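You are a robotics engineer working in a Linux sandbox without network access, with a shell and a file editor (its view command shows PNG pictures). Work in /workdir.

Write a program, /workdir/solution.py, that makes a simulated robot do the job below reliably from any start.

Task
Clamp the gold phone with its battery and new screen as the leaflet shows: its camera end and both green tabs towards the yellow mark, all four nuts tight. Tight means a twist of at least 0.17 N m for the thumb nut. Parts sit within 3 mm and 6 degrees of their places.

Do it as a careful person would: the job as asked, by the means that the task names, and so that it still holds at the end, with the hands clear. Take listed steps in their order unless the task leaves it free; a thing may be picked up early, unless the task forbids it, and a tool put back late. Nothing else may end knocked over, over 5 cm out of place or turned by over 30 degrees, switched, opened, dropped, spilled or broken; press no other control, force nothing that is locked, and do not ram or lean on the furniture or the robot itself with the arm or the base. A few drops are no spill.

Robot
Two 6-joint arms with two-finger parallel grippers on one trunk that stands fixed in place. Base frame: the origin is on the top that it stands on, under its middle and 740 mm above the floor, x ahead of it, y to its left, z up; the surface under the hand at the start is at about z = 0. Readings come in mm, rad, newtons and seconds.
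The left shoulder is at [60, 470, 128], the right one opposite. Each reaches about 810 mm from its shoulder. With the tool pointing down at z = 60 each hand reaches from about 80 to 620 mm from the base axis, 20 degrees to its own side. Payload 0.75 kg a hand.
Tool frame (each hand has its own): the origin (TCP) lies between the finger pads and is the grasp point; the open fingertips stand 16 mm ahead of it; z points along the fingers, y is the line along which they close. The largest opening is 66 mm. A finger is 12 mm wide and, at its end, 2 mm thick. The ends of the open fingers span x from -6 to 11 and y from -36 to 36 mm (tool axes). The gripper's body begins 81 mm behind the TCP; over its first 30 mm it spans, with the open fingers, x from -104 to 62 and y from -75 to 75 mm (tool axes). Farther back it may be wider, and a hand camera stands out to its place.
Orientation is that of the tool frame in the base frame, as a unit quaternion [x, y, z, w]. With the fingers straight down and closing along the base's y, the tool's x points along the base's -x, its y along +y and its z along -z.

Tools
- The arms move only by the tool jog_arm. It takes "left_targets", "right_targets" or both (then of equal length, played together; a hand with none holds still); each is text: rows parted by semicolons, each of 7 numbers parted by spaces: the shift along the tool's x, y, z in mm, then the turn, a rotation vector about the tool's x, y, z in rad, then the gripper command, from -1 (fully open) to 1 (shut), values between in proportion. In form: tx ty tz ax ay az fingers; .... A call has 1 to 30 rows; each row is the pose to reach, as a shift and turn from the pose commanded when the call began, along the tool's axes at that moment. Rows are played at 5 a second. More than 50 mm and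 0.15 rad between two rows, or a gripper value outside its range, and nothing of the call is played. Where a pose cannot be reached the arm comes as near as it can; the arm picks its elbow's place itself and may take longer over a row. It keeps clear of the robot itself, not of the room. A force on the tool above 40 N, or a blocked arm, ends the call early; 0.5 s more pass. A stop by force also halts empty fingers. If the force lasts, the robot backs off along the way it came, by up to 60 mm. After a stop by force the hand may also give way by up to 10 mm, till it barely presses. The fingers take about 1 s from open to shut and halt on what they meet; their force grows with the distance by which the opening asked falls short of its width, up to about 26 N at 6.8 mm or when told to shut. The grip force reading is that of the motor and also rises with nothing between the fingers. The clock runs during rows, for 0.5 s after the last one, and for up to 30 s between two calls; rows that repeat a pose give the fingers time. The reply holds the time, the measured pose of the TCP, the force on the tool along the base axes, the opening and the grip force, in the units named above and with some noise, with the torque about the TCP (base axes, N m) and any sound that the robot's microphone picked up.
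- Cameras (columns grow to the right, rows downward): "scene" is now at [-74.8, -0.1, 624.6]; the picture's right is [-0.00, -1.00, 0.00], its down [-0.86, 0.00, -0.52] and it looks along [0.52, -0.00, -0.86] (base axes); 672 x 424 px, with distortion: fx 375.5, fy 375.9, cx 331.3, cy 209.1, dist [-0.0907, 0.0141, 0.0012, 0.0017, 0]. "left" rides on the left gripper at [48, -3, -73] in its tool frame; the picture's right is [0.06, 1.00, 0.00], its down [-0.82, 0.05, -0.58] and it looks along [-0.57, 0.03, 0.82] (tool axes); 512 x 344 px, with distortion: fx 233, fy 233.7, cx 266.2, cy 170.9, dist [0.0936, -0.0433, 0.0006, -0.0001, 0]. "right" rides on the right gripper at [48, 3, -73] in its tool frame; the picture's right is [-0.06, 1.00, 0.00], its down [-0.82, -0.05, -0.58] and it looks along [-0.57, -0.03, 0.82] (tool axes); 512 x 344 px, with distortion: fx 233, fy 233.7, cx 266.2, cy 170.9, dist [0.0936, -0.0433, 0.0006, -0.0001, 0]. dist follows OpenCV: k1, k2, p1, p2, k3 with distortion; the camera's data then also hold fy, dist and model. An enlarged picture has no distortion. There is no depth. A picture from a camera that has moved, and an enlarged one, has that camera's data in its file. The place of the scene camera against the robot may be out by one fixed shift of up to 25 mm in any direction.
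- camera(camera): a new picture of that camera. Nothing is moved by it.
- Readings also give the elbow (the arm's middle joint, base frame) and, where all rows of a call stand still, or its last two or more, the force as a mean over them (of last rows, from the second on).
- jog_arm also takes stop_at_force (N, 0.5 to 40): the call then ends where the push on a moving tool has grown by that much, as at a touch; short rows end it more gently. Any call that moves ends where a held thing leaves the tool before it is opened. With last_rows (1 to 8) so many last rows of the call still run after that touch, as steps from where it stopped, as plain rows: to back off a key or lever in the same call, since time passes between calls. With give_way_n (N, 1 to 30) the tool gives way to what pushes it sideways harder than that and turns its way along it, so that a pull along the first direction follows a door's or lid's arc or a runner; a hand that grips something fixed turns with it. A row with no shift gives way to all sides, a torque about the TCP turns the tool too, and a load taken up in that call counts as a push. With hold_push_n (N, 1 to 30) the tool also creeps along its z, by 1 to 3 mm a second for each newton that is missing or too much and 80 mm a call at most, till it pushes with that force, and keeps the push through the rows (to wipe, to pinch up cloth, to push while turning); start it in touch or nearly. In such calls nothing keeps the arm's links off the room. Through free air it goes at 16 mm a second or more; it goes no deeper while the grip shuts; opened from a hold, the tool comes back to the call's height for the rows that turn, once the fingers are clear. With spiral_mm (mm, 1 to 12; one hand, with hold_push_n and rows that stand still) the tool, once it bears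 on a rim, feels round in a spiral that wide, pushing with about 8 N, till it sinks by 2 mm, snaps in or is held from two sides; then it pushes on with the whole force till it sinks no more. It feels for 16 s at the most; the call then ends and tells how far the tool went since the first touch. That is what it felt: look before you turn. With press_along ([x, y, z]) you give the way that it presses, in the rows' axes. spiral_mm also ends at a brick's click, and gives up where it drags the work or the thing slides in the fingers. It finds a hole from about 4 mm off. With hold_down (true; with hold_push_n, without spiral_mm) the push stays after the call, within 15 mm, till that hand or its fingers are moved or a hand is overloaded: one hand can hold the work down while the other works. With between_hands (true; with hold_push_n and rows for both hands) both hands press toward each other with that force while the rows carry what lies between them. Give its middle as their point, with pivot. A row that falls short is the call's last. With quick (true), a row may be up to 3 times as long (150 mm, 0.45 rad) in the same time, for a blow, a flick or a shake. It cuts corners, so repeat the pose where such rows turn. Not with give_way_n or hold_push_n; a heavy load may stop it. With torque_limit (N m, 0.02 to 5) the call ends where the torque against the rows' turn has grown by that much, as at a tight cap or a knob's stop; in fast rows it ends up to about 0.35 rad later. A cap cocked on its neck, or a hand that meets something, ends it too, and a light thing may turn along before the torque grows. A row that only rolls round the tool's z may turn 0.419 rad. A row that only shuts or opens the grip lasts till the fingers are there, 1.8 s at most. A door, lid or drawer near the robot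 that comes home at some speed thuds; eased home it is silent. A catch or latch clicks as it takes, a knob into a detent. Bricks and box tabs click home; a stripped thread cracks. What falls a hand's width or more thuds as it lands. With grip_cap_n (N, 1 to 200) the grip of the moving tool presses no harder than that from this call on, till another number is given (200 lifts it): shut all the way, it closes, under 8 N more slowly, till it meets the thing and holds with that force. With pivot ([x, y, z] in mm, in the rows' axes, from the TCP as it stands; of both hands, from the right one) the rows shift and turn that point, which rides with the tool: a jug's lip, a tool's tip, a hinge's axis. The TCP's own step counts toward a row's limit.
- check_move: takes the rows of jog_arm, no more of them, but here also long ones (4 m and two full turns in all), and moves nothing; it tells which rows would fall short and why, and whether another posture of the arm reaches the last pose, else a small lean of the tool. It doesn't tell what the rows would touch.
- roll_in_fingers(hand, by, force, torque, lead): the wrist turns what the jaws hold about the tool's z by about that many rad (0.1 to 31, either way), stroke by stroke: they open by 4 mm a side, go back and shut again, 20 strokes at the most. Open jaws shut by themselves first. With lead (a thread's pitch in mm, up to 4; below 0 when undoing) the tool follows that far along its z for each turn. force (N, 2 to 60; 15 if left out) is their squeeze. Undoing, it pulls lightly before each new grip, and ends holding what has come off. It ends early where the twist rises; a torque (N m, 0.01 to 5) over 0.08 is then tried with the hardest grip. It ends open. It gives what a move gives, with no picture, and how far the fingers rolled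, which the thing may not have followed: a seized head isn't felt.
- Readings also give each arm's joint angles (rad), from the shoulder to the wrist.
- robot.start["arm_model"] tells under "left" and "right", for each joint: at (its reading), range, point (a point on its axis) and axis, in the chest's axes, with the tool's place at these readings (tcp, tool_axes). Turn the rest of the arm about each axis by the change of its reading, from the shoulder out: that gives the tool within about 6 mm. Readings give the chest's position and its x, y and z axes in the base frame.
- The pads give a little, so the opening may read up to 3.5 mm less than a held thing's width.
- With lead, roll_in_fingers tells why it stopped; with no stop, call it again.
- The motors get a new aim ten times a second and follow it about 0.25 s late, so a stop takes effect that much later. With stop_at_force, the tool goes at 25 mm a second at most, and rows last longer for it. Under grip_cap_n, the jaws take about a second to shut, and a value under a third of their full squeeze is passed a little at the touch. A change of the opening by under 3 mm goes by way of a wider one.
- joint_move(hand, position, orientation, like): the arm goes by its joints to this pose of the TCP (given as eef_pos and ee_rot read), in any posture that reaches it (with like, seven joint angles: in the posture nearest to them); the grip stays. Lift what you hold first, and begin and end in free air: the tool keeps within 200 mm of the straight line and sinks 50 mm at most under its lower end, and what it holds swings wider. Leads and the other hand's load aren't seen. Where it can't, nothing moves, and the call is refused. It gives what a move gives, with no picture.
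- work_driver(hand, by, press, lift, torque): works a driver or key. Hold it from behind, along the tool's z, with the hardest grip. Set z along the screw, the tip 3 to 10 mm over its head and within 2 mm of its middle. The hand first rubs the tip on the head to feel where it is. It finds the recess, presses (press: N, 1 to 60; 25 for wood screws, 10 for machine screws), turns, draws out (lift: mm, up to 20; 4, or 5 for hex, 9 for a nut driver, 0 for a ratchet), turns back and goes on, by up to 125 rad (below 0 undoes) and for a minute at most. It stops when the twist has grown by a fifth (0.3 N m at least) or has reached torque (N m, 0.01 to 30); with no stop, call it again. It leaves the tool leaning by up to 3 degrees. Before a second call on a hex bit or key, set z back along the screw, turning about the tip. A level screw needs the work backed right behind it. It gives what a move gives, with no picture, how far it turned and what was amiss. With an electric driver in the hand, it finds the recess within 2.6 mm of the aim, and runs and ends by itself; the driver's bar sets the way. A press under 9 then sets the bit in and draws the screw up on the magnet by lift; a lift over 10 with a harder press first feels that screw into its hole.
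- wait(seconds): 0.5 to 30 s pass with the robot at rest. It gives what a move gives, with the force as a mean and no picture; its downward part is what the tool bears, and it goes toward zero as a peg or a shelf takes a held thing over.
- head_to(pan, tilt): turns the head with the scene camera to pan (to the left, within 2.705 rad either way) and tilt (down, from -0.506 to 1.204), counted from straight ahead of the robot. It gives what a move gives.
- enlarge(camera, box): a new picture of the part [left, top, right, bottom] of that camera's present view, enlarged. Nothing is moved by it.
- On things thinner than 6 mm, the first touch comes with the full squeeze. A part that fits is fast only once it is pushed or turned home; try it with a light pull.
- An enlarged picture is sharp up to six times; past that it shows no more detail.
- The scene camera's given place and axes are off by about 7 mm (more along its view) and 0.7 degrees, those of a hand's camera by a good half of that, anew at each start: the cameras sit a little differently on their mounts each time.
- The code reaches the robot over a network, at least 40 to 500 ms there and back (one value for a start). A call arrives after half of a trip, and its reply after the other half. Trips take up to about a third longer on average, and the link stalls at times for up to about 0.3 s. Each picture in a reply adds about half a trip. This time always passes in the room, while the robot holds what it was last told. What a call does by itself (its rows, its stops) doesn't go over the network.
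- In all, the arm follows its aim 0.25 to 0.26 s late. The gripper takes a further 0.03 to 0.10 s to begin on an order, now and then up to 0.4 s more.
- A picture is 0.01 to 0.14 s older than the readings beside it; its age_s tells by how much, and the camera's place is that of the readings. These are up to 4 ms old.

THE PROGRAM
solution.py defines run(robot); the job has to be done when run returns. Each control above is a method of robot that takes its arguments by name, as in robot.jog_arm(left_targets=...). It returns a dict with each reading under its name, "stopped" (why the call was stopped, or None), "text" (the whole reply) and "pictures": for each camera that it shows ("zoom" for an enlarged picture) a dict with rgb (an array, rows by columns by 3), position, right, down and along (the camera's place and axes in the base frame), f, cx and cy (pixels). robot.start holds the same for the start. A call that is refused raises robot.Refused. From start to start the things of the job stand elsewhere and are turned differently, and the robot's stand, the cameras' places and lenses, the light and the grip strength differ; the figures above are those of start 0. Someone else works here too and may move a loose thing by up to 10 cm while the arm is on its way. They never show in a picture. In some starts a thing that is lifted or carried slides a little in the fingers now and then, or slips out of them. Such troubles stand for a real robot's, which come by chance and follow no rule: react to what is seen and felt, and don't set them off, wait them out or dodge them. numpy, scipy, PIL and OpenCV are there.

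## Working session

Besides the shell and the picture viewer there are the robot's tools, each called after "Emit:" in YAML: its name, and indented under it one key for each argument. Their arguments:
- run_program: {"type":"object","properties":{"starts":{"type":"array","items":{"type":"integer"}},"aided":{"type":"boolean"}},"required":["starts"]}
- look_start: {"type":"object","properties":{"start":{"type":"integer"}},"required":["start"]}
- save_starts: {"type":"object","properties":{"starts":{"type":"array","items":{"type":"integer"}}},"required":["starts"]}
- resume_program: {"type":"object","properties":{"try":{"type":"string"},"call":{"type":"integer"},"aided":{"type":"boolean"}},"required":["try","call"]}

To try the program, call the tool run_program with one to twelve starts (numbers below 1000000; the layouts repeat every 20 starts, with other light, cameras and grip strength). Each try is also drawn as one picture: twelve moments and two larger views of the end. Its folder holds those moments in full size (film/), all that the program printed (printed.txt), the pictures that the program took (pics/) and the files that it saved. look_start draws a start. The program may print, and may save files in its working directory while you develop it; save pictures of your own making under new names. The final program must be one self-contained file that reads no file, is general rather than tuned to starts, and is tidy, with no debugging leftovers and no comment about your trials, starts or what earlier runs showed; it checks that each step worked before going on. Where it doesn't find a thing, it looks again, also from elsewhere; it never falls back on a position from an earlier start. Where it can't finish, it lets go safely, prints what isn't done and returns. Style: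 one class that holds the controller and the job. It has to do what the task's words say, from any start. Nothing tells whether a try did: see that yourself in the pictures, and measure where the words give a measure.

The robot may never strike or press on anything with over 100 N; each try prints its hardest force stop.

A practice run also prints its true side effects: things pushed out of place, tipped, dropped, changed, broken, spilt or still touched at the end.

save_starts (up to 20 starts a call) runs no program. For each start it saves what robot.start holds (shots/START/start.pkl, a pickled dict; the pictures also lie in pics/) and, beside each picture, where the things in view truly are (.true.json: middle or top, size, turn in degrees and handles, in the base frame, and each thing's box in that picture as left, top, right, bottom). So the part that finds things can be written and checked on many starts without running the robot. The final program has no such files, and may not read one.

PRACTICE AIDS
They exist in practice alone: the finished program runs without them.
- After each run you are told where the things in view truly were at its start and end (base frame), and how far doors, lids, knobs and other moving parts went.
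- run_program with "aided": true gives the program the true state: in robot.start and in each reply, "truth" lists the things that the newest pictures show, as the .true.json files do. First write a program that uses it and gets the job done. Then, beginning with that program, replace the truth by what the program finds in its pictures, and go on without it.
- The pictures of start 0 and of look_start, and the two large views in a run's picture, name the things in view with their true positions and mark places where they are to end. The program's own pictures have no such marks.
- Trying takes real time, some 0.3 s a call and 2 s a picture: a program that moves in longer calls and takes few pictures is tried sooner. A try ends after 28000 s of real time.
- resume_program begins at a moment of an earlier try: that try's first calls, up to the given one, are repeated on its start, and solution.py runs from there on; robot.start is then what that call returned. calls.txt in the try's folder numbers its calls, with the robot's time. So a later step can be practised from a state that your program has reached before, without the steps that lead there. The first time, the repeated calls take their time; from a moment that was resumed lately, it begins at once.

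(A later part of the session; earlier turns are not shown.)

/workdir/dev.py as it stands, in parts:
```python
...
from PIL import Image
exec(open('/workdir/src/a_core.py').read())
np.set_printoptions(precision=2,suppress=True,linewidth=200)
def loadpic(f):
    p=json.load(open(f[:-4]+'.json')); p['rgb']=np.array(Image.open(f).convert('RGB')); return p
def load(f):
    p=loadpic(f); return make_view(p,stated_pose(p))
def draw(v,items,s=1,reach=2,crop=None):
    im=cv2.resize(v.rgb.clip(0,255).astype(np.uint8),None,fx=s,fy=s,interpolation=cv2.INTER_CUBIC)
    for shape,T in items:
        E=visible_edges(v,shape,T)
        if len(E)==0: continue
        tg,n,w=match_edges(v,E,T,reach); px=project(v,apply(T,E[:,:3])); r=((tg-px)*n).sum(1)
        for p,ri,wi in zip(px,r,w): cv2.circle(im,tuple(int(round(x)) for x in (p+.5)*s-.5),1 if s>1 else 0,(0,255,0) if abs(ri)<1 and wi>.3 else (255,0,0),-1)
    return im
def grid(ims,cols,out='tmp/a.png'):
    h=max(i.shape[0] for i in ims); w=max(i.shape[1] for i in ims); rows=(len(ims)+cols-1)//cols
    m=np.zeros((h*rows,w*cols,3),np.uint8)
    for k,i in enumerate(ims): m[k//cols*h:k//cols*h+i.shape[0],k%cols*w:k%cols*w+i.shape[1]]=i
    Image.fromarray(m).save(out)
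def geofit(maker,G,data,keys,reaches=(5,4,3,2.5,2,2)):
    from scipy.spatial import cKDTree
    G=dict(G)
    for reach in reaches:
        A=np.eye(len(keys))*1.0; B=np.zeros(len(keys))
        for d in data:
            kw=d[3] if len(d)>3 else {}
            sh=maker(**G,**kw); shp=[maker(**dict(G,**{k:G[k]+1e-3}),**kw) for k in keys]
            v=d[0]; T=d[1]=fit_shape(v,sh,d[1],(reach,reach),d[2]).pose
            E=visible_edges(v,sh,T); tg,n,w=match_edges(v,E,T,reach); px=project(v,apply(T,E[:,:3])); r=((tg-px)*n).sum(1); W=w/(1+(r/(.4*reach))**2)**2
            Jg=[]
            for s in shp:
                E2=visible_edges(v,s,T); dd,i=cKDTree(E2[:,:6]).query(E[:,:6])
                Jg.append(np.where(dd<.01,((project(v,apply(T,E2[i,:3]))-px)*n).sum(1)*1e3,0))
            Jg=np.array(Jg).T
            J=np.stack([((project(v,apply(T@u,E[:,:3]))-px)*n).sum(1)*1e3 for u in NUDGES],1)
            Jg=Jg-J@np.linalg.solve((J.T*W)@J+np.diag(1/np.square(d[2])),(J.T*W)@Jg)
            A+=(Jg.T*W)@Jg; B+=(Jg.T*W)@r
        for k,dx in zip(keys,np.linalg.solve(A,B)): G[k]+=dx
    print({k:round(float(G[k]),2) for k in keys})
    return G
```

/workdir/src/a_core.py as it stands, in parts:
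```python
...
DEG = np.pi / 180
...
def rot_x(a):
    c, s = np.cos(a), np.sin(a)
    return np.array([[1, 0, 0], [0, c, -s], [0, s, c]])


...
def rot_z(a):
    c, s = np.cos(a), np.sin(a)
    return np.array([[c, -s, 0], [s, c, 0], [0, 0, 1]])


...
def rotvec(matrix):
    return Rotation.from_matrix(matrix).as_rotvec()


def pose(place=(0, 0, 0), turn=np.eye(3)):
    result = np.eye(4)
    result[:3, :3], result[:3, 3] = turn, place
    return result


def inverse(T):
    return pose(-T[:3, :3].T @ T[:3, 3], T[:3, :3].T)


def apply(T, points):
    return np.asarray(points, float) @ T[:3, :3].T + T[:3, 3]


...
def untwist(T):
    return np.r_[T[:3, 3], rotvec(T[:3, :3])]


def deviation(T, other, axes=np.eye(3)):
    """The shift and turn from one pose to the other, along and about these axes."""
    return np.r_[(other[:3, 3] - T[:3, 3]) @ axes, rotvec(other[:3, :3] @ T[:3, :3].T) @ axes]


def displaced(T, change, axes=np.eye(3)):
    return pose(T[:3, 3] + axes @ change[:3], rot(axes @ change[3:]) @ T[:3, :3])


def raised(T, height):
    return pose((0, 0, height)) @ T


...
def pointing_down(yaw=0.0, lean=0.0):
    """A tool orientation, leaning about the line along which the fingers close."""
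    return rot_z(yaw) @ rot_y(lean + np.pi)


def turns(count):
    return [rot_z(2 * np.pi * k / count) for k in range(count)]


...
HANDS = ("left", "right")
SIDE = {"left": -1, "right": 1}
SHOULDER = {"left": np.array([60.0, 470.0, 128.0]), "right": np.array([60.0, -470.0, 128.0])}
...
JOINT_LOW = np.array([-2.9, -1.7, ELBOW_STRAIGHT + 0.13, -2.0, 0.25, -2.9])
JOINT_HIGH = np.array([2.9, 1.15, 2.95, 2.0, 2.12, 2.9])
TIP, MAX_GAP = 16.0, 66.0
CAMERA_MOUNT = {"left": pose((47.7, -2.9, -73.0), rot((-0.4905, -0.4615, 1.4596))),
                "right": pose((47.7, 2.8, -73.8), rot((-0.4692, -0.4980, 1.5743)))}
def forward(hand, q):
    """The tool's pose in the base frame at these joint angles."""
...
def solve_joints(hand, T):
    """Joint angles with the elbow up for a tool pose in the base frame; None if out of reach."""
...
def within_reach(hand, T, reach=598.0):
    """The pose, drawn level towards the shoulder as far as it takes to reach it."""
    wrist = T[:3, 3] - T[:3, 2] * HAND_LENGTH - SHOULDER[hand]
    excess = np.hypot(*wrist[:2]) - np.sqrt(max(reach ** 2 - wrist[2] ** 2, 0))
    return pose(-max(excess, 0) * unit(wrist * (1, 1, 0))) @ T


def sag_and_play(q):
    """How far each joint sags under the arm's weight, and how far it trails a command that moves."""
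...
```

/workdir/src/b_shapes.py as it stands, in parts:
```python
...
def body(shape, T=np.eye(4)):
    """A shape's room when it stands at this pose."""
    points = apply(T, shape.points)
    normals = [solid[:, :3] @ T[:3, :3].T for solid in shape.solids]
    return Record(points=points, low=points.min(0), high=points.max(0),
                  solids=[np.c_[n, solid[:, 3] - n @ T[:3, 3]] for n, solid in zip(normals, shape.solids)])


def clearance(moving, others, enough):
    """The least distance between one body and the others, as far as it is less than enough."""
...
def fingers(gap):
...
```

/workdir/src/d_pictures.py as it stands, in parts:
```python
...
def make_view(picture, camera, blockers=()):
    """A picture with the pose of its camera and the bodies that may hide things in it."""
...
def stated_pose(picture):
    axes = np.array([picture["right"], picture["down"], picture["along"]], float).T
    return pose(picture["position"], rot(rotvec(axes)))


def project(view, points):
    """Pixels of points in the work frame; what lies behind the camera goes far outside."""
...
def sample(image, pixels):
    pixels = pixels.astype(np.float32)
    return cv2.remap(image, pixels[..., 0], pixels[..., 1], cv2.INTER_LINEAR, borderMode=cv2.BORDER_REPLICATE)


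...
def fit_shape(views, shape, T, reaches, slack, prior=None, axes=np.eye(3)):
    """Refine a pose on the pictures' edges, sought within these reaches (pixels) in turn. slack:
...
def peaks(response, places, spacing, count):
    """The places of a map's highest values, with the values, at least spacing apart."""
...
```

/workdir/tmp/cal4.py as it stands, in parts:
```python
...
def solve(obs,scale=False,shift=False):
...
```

View /workdir/tmp/a.png

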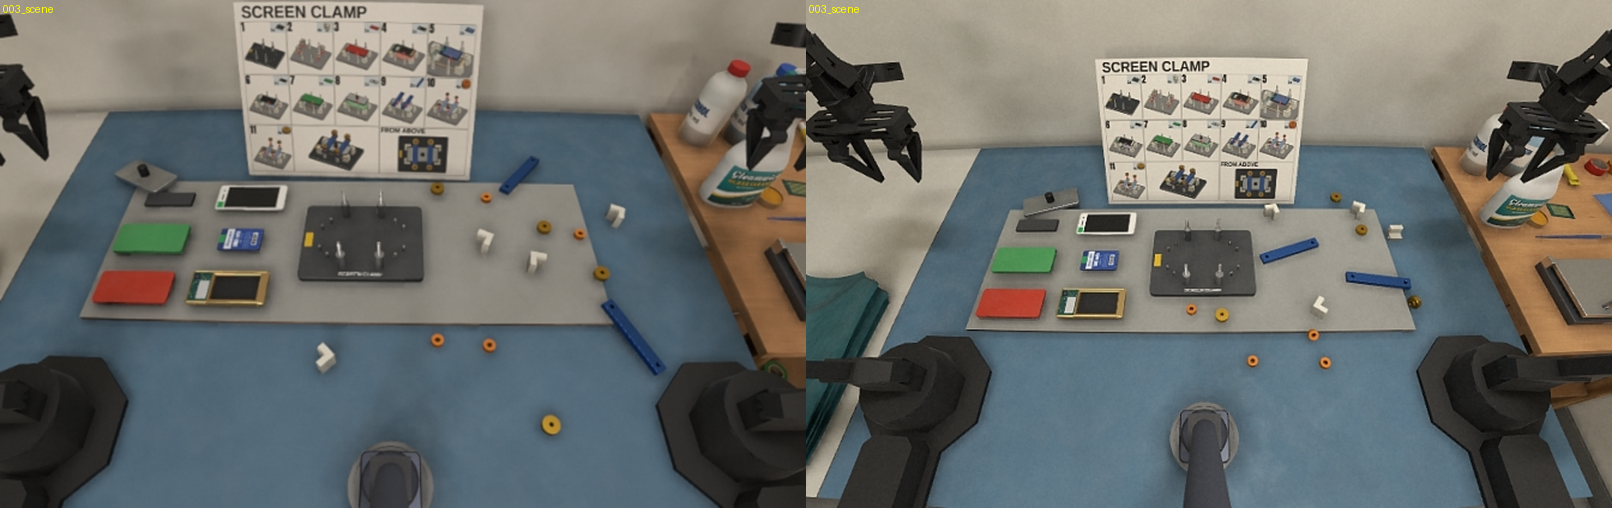

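```bash
cd /workdir && df -h . | tail -1 && cat > src/e_control.py <<'E'
# ---------------------------------------------------------------- the job

def pace(length):
    """The share of a way, this many full steps long, done at each row; it eases in and out."""
    rows = np.arange(int(np.ceil(length + 1.5)) if length > 0.05 else 1)
    speeds = np.minimum(1, np.minimum(rows + 0.6, rows[::-1] + 0.4) / 1.6)
    return np.cumsum(speeds) / speeds.sum()


def steps_between(T, other, step):
    change = deviation(T, other)
    return max(np.linalg.norm(change[:3]) / step, np.linalg.norm(change[3:]) / 0.125)


class ClampJob:
    def __init__(self, robot):
        self.robot, self.reading = robot, robot.start
        self.origin = np.eye(4)
        self.offsets = {hand: np.zeros(6) for hand in HANDS}
        self.mount = dict(CAMERA_MOUNT)
        self.command = {hand: self.joints(hand) for hand in HANDS}
        self.trail = {hand: np.zeros((2, 6)) for hand in HANDS}
        self.opening = {hand: MAX_GAP for hand in HANDS}
        self.parked = set()
        self.scene = self.hold = None
        self.sightings, self.furniture, self.ground, self.parts = [], [], [], []

    # ------------------------------------------------------------ moving an arm

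    def call(self, name, **arguments):
        reply = getattr(self.robot, name)(**arguments)
        if "left_eef_pos" in reply:
            self.reading = reply
        return reply

    def joints(self, hand):
        """The joint readings, refined by the finer reading of the tool's pose."""
        q = np.array(self.reading[f"{hand}_joint angles"], float)[[0, 1, 3, 4, 5, 6]]
        read = pose(self.reading[f"{hand}_eef_pos"], Rotation.from_quat(self.reading[f"{hand}_ee_rot"]).as_matrix())
        T, weight = forward(hand, q), np.repeat([10, 1500], 3)
        slopes = np.array([deviation(T, forward(hand, q + nudge * 1e-5)) * weight for nudge in np.eye(6)]) / 1e-5
        return q + np.linalg.solve(slopes @ slopes.T + 1e6 * np.eye(6), slopes @ (deviation(T, read) * weight))

    def tool(self, hand, q=None):
        """Where the tool truly is, now or at these joint readings."""
        return self.origin @ forward(hand, (self.joints(hand) if q is None else q) + self.offsets[hand])

    def angles(self, hand, T):
        """The joint readings that put the tool at this pose; None if the arm can't take it."""
        q = solve_joints(hand, inverse(self.origin) @ T)
        if q is not None and (JOINT_LOW < q).all() and (q < JOINT_HIGH).all():
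            return q - self.offsets[hand]
        return None

    def near(self, hand, T, reach=604.0):
        return self.origin @ within_reach(hand, inverse(self.origin) @ T, reach)

    def send(self, hand, commands, **options):
        """Play joint commands as rows; False if the robot stopped early."""
        rows, before = [], self.command[hand]
        for q in commands:
            count = int(steps_between(forward(hand, before), forward(hand, q), 41) / 1.17) + 1
            rows += list(np.linspace(before, q, count + 1)[1:])
            before = q
        self.parked.discard(hand)
        for first in range(0, len(rows), 30):
            start, batch = inverse(forward(hand, self.command[hand])), rows[first:first + 30]
            grip = 1 - 2 * self.opening[hand] / MAX_GAP
            text = ";".join(" ".join(f"{value:.6f}" for value in (*untwist(start @ forward(hand, q)), grip))
                            for q in batch)
            self.command[hand] = batch[-1]
            if self.call("jog_arm", **{f"{hand}_targets": text}, **options)["stopped"]:
                self.command[hand] = self.joints(hand)
                return False
        return True

    def command_for(self, hand, q, way):
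        """The command that brings each joint to q when it moves this way (-1, 1) or rests there (0)."""
        sag, play = sag_and_play(q)
        back, forth = self.trail[hand]
        return q - sag + way * play + (back * (1 - way) + forth * (1 + way)) / 2

    def lead(self, hand, path, learn=True):
        """Lead the joints along a path of readings, and learn from how far they end off it."""
        before, way, commands = self.joints(hand), np.zeros(6), []
        for q in path:
            moves = abs(q - before) > 3e-4
            way, before = np.where(moves, np.sign(q - before), way), np.where(moves, q, before)
            commands.append(self.command_for(hand, before, way))
        done = self.send(hand, commands + [commands[-1], self.command_for(hand, before, 0)])
        if done and learn:
            miss = np.clip(path[-1] - self.joints(hand), -4e-3, 4e-3)
            self.trail[hand] = np.clip(self.trail[hand] + 0.7 * miss * [way < 0, way > 0], -0.02, 0.02)
        return done

    def straight(self, hand, start, target, step=36):
        change = deviation(start, target)
        return [self.angles(hand, self.near(hand, displaced(start, change * share)))
                for share in pace(steps_between(start, target, step))]

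    def glide(self, hand, target, step=36, learn=True):
        """Move the tool in a straight line, by at most step mm a row."""
        path = self.straight(hand, self.tool(hand), target, step)
        return all(q is not None for q in path) and self.lead(hand, path, learn)

    def settle(self, hand, target, tolerance=0.25):
        """Correct the tool's pose in free air until it is on target."""
        for _ in range(6):
            miss = deviation(self.tool(hand), self.near(hand, target))
            if np.linalg.norm(miss[:3]) < tolerance and np.linalg.norm(miss[3:]) < tolerance / 40:
                return True
            if not self.glide(hand, target, 8):
                break
        return False

    def set_fingers(self, hand, opening, **options):
        self.opening[hand] = min(opening, MAX_GAP)
        self.send(hand, [self.command[hand]] * 2, **options)

    def joint_move(self, hand, q):
        T = forward(hand, q)
        self.call("joint_move", hand=hand, position=T[:3, 3].tolist(), like=np.insert(q, 2, 0).tolist(),
                  orientation=Rotation.from_matrix(T[:3, :3]).as_quat().tolist())
        self.command[hand] = q

    def hand_bodies(self, hand, T, opening=None):
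        gap = self.reading[f"{hand}_finger_gap"] if opening is None else opening
        return [body(fingers(round(gap)), T), body(PALM, T)]

    def obstacles(self, but=None):
        return self.furniture + self.ground + [body(KINDS[part.kind], part.pose) for part in self.parts
                                               if part is not but and not (self.hold and part is self.hold.part)]

    def route(self, hand, target, margin):
        """A path to the target that rises, swings over what is in the way and comes down again."""
        start, obstacles = self.tool(hand), self.obstacles()

        def free(q):
            T = self.tool(hand, q)
            moving = self.hand_bodies(hand, T)
            moving += [body(KINDS[self.hold.part.kind], T @ self.hold.pose)] if self.hold else []
            return all(min(piece.low[2], clearance(piece, obstacles, margin)) >= margin for piece in moving)

        for rise, pull in product((0, 20, 45, 75, 110, 160), (0, 0.3, 0.6)):
            top = max(start[2, 3], target[2, 3]) + rise
            over = [self.near(hand, raised(T, top - T[2, 3]), 603) for T in (start, target)]
            ends = [self.angles(hand, T) for T in over]
            if any(q is None for q in ends):
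                continue
            bend = pull * np.array([0, -1, 1, 0, 0, 0])
            curve = [ends[0] + (ends[1] - ends[0]) * t + bend * 4 * t * (1 - t) for t in np.linspace(0, 1, 25)]
            poses = [forward(hand, q) for q in curve]
            done = np.cumsum([0] + [steps_between(a, b, 36) + 1e-6 for a, b in zip(poses, poses[1:])])
            swing_over = [np.array([np.interp(share * done[-1], done, joint) for joint in np.transpose(curve)])
                          for share in pace(done[-1])]
            path = self.straight(hand, start, over[0]) + swing_over + self.straight(hand, over[1], target)
            if all(q is not None for q in path) and all(free(q) for q in curve):
                return path
        return None

    def travel(self, hand, target, margin=14):
        other = HANDS[hand == "left"]
        if other not in self.parked:
            self.park(other)
        path = self.route(hand, target, margin)
        return path is not None and self.lead(hand, path)

    def park(self, hand):
        """Move a hand aside, out of the scene camera's and the other hand's way."""
        q = solve_joints(hand, pose(SHOULDER[hand] + (270, 0, 130), pointing_down()))
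        path = self.route(hand, self.tool(hand, q), 25) if self.ground else None
        if path is None or not self.lead(hand, path):
            self.joint_move(hand, q)
        self.parked.add(hand)

    # ------------------------------------------------------------ looking

    def look(self, camera, points=None, but=None):
        """A new picture, enlarged round the points if some are given."""
        blockers = self.obstacles(but)
        if camera == "scene":
            place = self.scene.camera
        else:
            place = self.tool(camera) @ self.mount[camera]
            blockers += self.hand_bodies(camera, self.tool(camera))[:1]
            if self.hold and self.hold.part is not but:
                blockers.append(body(KINDS[self.hold.part.kind], self.tool(camera) @ self.hold.pose))
        if points is not None:
            lens = self.scene if camera == "scene" else make_view(self.robot.start["pictures"][camera], place)
            pixels = project(lens, points).clip(0, lens.size - 1)
            low, high = pixels.min(0), pixels.max(0)
            half = lens.size / 2 * max(((high - low) / lens.size).max(), 1 / 6)
            if half[0] < 0.4 * lens.size[0]:
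                middle = np.clip((low + high) / 2, half + 1, lens.size - half - 2)
                box = np.r_[middle - half, middle + half].round().astype(int).tolist()
                return make_view(self.call("enlarge", camera=camera, box=box)["pictures"]["zoom"], place, blockers)
        return make_view(self.call("camera", camera=camera)["pictures"][camera], place, blockers)

    def find_clamp(self):
        """Set the work frame and the scene camera's pose from the clamp: a dark plate on a light board."""
        picture = self.call("camera", camera="scene")["pictures"]["scene"]
        self.scene = view = make_view(picture, stated_pose(picture))
        places = np.stack(np.meshgrid(np.arange(120, 650, 5.0), np.arange(-450, 450, 5.0), [PLATE_TOP]), -1)[:, :, 0]
        brightness = sample(view.image.min(2), project(view, places))
        darkness = cv2.blur(brightness, (50, 50)) - cv2.blur(brightness, (26, 26))
        for place, _ in peaks(darkness, places, 90, 4):
            trials = [pose(place * (1, 1, 0), turn) for turn in turns(60)]
            fit = locate(view, CLAMP, trials, 16, 1.5, (30, 30, 25, 0.02, 0.02, 0.1), 6)
            if fit.score > 0.35:
                close = self.look("scene", apply(fit.pose, CLAMP.points * 1.2))
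                trials = [fit.pose, fit.pose @ pose(turn=rot_z(np.pi))]
                fit = max((fit_shape([close], CLAMP, T, (8, 5, 3, 2, 2), (30, 30, 25, 0.02, 0.02, 0.1))
                           for T in trials), key=lambda fit: fit.merit)
            if fit.merit > 0.65:
                heading = np.arctan2(fit.pose[1, 0], fit.pose[0, 0])
                self.origin = inverse(pose(fit.pose[:3, 3] * (1, 1, 0), rot_z(heading)))
                view.camera = inverse(fit.pose) @ view.camera
                return True
        return False

    def find_furniture(self):
        """Locate the board under the clamp and the leaflet that leans behind it."""
        view, ahead = self.scene, self.origin[:3, :3]
        board = locate(view, BOARD, [pose(turn=rot_z(a * DEG)) for a in range(-9, 10, 3)], 24, 1.5,
                       (30, 30, 1, 0.002, 0.002, 0.05))
        trials = [pose(ahead @ (170, 0, 0), ahead @ rot_z((a - 90) * DEG) @ rot_x(64 * DEG)) for a in (-6, 0, 6)]
        leaflet = locate(view, LEAFLET, trials, 30, 1.5, (30, 30, 2, 0.05, 0.05, 0.1))
        self.ground = [body(CLAMP), body(BOARD, board.pose)]
        self.furniture = [body(LEAFLET, leaflet.pose)] + [body(shape, self.origin) for shape in TRUNK]
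        return board.score > 0.4

    def viewpoints(self, hand, count):
        """Tool poses, as unlike as can be, from which the hand's camera sees the clamp."""
        obstacles, options = self.obstacles(), []
        for turn, lean, tip in product(turns(12), (-35, -10, 15, 35), (-25, 0, 25)):
            T = pose((0, 0, 30), turn @ pointing_down(0, lean * DEG) @ rot_x(tip * DEG)) @ pose((25, 0, -130))
            q = self.angles(hand, T)
            if (q is not None and q[2] > 0.5 and q[4] > 0.5 and abs(q[5]) < 2.4
                    and all(clearance(piece, obstacles, 45) >= 45 for piece in self.hand_bodies(hand, T))):
                options.append((T, q * (2, 2, 1.5, 1, 1, 0.6)))
        chosen = [min(options, key=lambda option: option[0][2, 2] + abs(option[1][5]))]
        while len(chosen) < count:
            chosen.append(max(options, key=lambda option: min(np.linalg.norm(option[1] - q) for _, q in chosen)))
        return [T for T, _ in chosen[:1] + sorted(chosen[1:], key=lambda option: option[1][5])]

    def calibrate(self, hand):
        """Look at the clamp and the fingertips from several sides to find the arm's and camera's errors."""
        seen = 0
        for T in self.viewpoints(hand, 7):
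            if not self.travel(hand, T, 40):
                continue
            view, tool = self.look(hand), self.tool(hand)
            view.blockers = self.hand_bodies(hand, tool, MAX_GAP - 8)[:1]
            trials = [pose((0, 0, z), rot_z(a * DEG)) for z in (-20, 0, 20) for a in (-8, -4, 0, 4, 8)]
            clamp = locate(view, CLAMP, trials, 30 if seen else 75, 4, (30, 30, 30, 0.1, 0.1, 0.1))
            view.blockers = []
            tips = locate(view, fingers(MAX_GAP), [tool], 20, 2, (6, 6, 6, 0.005, 0.005, 0.005))
            for fit, on_clamp in ((clamp, True), (tips, False)):
                if fit.score > 0.5:
                    spread = np.linalg.inv(fit.information + 1e-3 * np.eye(6)) + np.diag([0.25] * 3 + [1.5e-3] * 3) ** 2
                    self.sightings.append(Record(
                        hand=hand, q=self.joints(hand), on_clamp=on_clamp, seen=inverse(fit.pose) @ view.camera,
                        axes=fit.pose[:3, :3].T, weight=np.linalg.cholesky(np.linalg.inv(spread)).T))
            seen += clamp.score > 0.5
            self.solve_errors()
        return seen >= 4

    def solve_errors(self):
        """Fit the base's place, the joints' offsets and the cameras' mounts to all sightings."""
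        expected = np.r_[40, 40, 1.2, 0.04, ([0.02, 0.015, 0.015, 0.04, 0.04, 0.04] + [4] * 3 + [0.008] * 3) * 2]
        start = pose(self.origin[:3, 3] * (1, 1, 0), self.origin[:3, :3])

        def residuals(x):
            self.origin = start @ pose(x[:3], rot_z(x[3]))
            for hand, errors in zip(HANDS, x[4:].reshape(2, 12)):
                self.offsets[hand], self.mount[hand] = errors[:6], displaced(CAMERA_MOUNT[hand], errors[6:])
            rows = [x / expected]
            for s in self.sightings:
                camera = self.tool(s.hand, s.q) @ self.mount[s.hand] if s.on_clamp else self.mount[s.hand]
                rows.append(s.weight @ deviation(np.eye(4), s.seen @ inverse(camera), s.axes))
            return np.concatenate(rows)

        residuals(least_squares(residuals, np.zeros(len(expected)), x_scale=expected, loss="soft_l1", f_scale=2).x)
        self.furniture[1:] = [body(shape, self.origin) for shape in TRUNK]

    def get_ready(self):
        for hand in HANDS:
            self.park(hand)
        for pan, tilt in ((0, 0.95), (0.15, 0.9), (-0.15, 1.0)):
            self.call("head_to", pan=pan, tilt=tilt)
            if self.find_clamp() and self.find_furniture():
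                return
        raise RuntimeError("the clamp was not found")

E
cat > src/wrap.py <<'E'


# ======== dev wrapper
import pickle, time, traceback
np.set_printoptions(precision=2, suppress=True, linewidth=200)
class Logged:
    def __init__(s, robot):
        s.r=robot; s.start=robot.start; s.Refused=robot.Refused; s.f=open('log.pkl','wb'); s.n=0; s.put(('start',{},robot.start))
    def put(s,e):
        r={k:v for k,v in e[2].items() if k!='pictures'}; r['pictures']={k:{a:b for a,b in p.items() if a!='rgb'} for k,p in e[2].get('pictures',{}).items()}
        pickle.dump((e[0],e[1],r),s.f); s.f.flush()
    def __getattr__(s,name):
        def f(**k):
            try: r=getattr(s.r,name)(**k)
            except s.Refused as e:
                s.put((name,k,{'refused':str(e)})); raise
            s.n+=1; s.put((name,k,r)); return r
        return f
E
cat > src/exp1.py <<'E'
KINDS={}
def experiment(robot):
    j=ClampJob(robot); j.get_ready(); out=open('dev.txt','w'); P=lambda *a:print(*a,file=out,flush=True)
    P('origin',inverse(j.origin)[:3,3])
    if TILES:
        for v in np.linspace(30,424-72,6):
            for u in np.linspace(1,672-113,6): j.call('enlarge',camera='scene',box=[int(u),int(v),int(u)+112,int(v)+71])
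    for h in HANDS:
        P(h,j.calibrate(h),len(j.sightings),inverse(j.origin)[:3,3],j.offsets[h]*1e3,deviation(CAMERA_MOUNT[h],j.mount[h])*[1,1,1,1e3,1e3,1e3],j.reading['time_s'])
        rng=np.random.default_rng(1)
        for k in range(8):
            T=j.near(h,pose((rng.uniform(-200,60),-SIDE[h]*rng.uniform(-80,300),125),pointing_down(rng.uniform(-1.5,1.5))),603)
            ok=j.travel(h,T); e=[np.linalg.norm(deviation(j.tool(h),T)[:3])]
            for t in (T,pose(rng.normal(0,1,3))@raised(T,-15),):
                t=j.near(h,t); j.glide(h,t,8); e.append(np.linalg.norm(deviation(j.tool(h),t)[:3]))
            for _ in range(3): j.glide(h,t,8); e.append(np.linalg.norm(deviation(j.tool(h),t)[:3]))
            a=j.tool(h); j.call('wait',seconds=2); c=deviation(a,j.tool(h))[:3]
            t=raised(t,-5); j.glide(h,t,2)
            P(ok,j.joints(h)[2].round(2),np.array(e),'creep',c,'down',deviation(j.tool(h),t)[:3],(j.trail[h]*1e3).round(0).astype(int).tolist())
TILES=True
def run(robot):
    experiment(Logged(robot))
E
cat > build.sh <<'E'
#!/bin/bash
cd /workdir; cat src/[a-h]_*.py > tmp/final.py
if [ $# = 0 ]; then cp tmp/final.py solution.py; else cat tmp/final.py src/wrap.py "$@" > solution.py; fi
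python3 -c "compile(open('solution.py').read(),'solution.py','exec')"
E
chmod +x build.sh; ./build.sh src/exp1.py
python3 - <<'E'
s=open('/workdir/dev.py').read()
s=s.replace("exec(open('/workdir/src/a_core.py').read())","import os,time\nos.system('cat /workdir/src/[a-h]_*.py > /workdir/tmp/final.py')\nexec(compile(open('/workdir/tmp/final.py').read(),'/workdir/tmp/final.py','exec'))")
s=s.replace("fit_shape(v,sh,d[1],(reach,reach),d[2])","fit_shape([v],sh,d[1],(reach,reach),d[2])").replace("apply(T@u,E[:,:3]))-px)*n).sum(1)*1e3 for u in NUDGES]","apply(displaced(T,u*1e-3),E[:,:3]))-px)*n).sum(1)*1e3 for u in np.eye(6)]")
s+='''
def readlog(d):
    L=[]; f=open(d+'/log.pkl','rb')
    while True:
        try: L.append(pickle.load(f))
        except EOFError: break
    fs=[x for x in sorted(glob.glob(d+'/pics/*.png'),key=lambda x:int(x.split('/')[-1].split('_')[0])) if not x.split('/')[-1].startswith('000_')]; k=0
    for n,a,r in L:
        for c,p in r.get('pictures',{}).items():
            if n=='start': p['file']=d+f'/pics/000_{c}.png'
            elif k<len(fs): p['file']=fs[k]; k+=1
    return L
def withrgb(r):
    r=dict(r); r['pictures']={c:dict(p,rgb=np.array(Image.open(p['file']).convert('RGB'))) for c,p in r.get('pictures',{}).items()}; return r
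class EndOfLog(BaseException): pass
class Replay:
    class Refused(Exception): pass
    def __init__(s,d): s.L=readlog(d); s.start=withrgb(s.L[0][2]); s.n=0
    def __getattr__(s,name):
        def f(**k):
            s.n+=1
            if s.n>=len(s.L) or s.L[s.n][0]!=name: raise EndOfLog(s.n,name)
            if 'refused' in s.L[s.n][2]: raise s.Refused(s.L[s.n][2]['refused'])
            return withrgb(s.L[s.n][2])
        return f
'''
open('/workdir/dev.py','w').write(s)
E
cat > tmp/t1.py <<'E'
exec(open('dev.py').read()); KINDS={}
class Fake:
    def __init__(s,d): s.d=d; s.start=pickle.load(open(f'shots/{d[-1]}/start.pkl','rb'))
    def camera(s,camera): return {'pictures':{'scene':loadpic(s.d+'/pics/003_scene.png')}}
    def enlarge(s,camera,box):
        p=loadpic(s.d+'/pics/003_scene.png'); v=make_view(p,np.eye(4)); k=672/(box[2]-box[0])
        q=dict(f=p['f']*k,cx=(p['cx']-box[0])*k,cy=(p['cy']-box[1])*k); u,w=np.meshgrid(np.arange(672),np.arange(424))
        q['rgb']=sample(p['rgb'],project(v,np.stack([(u-q['cx'])/q['f'],(w-q['cy'])/q['f'],np.ones_like(u)],-1)*100)); return {'pictures':{'zoom':q}}
ims=[]
_l=locate
def locate(v,sh,*a):
    f=_l(v,sh,*a); print('  fit',f.pose[:3,3],round(f.score,2),np.degrees(rotvec(f.pose[:3,:3]))); last.append((sh,f.pose)); return f
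for k in range(4):
    last=[]; j=ClampJob(Fake(f'runs/007_start{k}')); t=time.time(); print(j.find_clamp(),j.find_furniture(),inverse(j.origin)[:3,3],round(time.time()-t,1))
    ims.append(draw(j.scene,[(CLAMP,np.eye(4))]+last[-2:],1))
    t=time.time()
    for h in HANDS:
        V=j.viewpoints(h,7)
        if k==0: print(np.array([j.angles(h,T) for T in V]),time.time()-t,len(j.route(h,V[1],40)),time.time()-t)
grid(ims,2)
E
python3 tmp/t1.py
```

```text
/dev/vda        252G  1.5G   80G   2% /
  fit [387.78  61.38   5.71] 0.46 [-1.05 -1.35 -1.41]
  fit [375.11  -3.54  14.73] 0.25 [ -0.33   0.59 179.76]
  fit [652.11 -57.67 -11.6 ] 0.28 [   0.42   -1.25 -179.21]
  fit [ 543.97 -187.94    5.95] 0.19 [ 0.19 -0.33 67.27]
  fit [  8.93 -41.26   0.  ] 0.09 [-0.    0.   -0.01]
  fit [144.81  39.36  -0.22] 0.28 [ 49.05 -50.34 -80.58]
False False [0. 0. 0.] 2.8Traceback (most recent call last):
  File "/workdir/tmp/t1.py", line 18, in <module>
    V=j.viewpoints(h,7)
  File "/workdir/tmp/final.py", line 763, in viewpoints
    chosen = [min(options, key=lambda option: option[0][2, 2] + abs(option[1][5]))]
              ~~~^^^^^^^^^^^^^^^^^^^^^^^^^^^^^^^^^^^^^^^^^^^^^^^^^^^^^^^^^^^^^^^^^
ValueError: min() iterable argument is empty
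```

View /workdir/tmp/a.png

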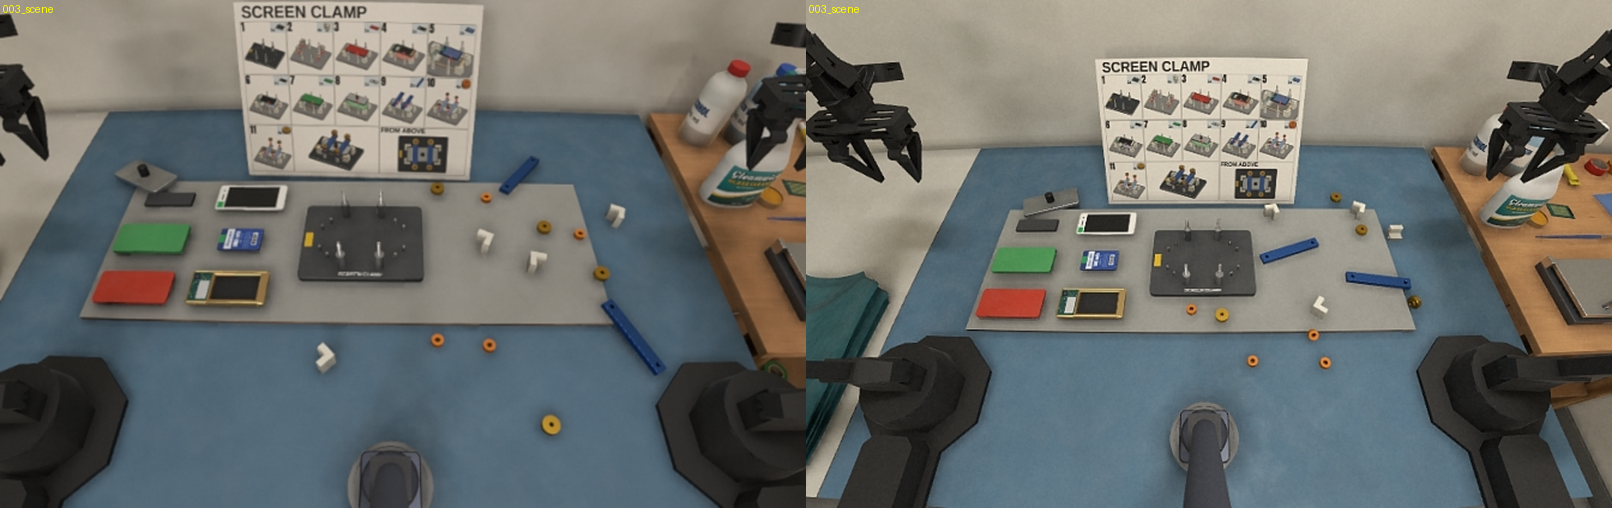

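```bash
cd /workdir && cat > src/exp1.py <<'E'
KINDS={}
def experiment(robot):
    j=ClampJob(robot); out=open('dev.txt','w'); P=lambda *a:print(*a,file=out,flush=True)
    for h in HANDS: j.park(h)
    j.call('head_to',pan=0,tilt=0.95); j.call('camera',camera='scene')
    for v in np.linspace(30,424-72,6):
        for u in np.linspace(1,672-113,6): j.call('enlarge',camera='scene',box=[int(u),int(v),int(u)+112,int(v)+71])
    rng=np.random.default_rng(int(robot.start['left_eef_pos'][0]*10))
    h=HANDS[rng.integers(2)]
    for k in range(8):
        T=j.near(h,pose((rng.uniform(230,380),-SIDE[h]*rng.uniform(-80,300),150),pointing_down(rng.uniform(-1.5,1.5))),603)
        ok=j.travel(h,T); e=[np.linalg.norm(deviation(j.tool(h),T)[:3])]
        for t in (T,pose(rng.normal(0,1,3))@raised(T,-15),):
            t=j.near(h,t); j.glide(h,t,8); e.append(np.linalg.norm(deviation(j.tool(h),t)[:3]))
        for _ in range(3): j.glide(h,t,8); e.append(np.linalg.norm(deviation(j.tool(h),t)[:3]))
        a=j.tool(h); j.call('wait',seconds=2); c=deviation(a,j.tool(h))[:3]
        t=raised(t,-5); j.glide(h,t,2)
        P(h[0],int(ok),j.joints(h)[2].round(2),np.array(e),'creep',c,'down',deviation(j.tool(h),t)[:3],(j.trail[h]*1e3).round(0).astype(int).tolist())
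def run(robot):
    experiment(Logged(robot))
E
./build.sh src/exp1.py
```

```text
(no output)
```

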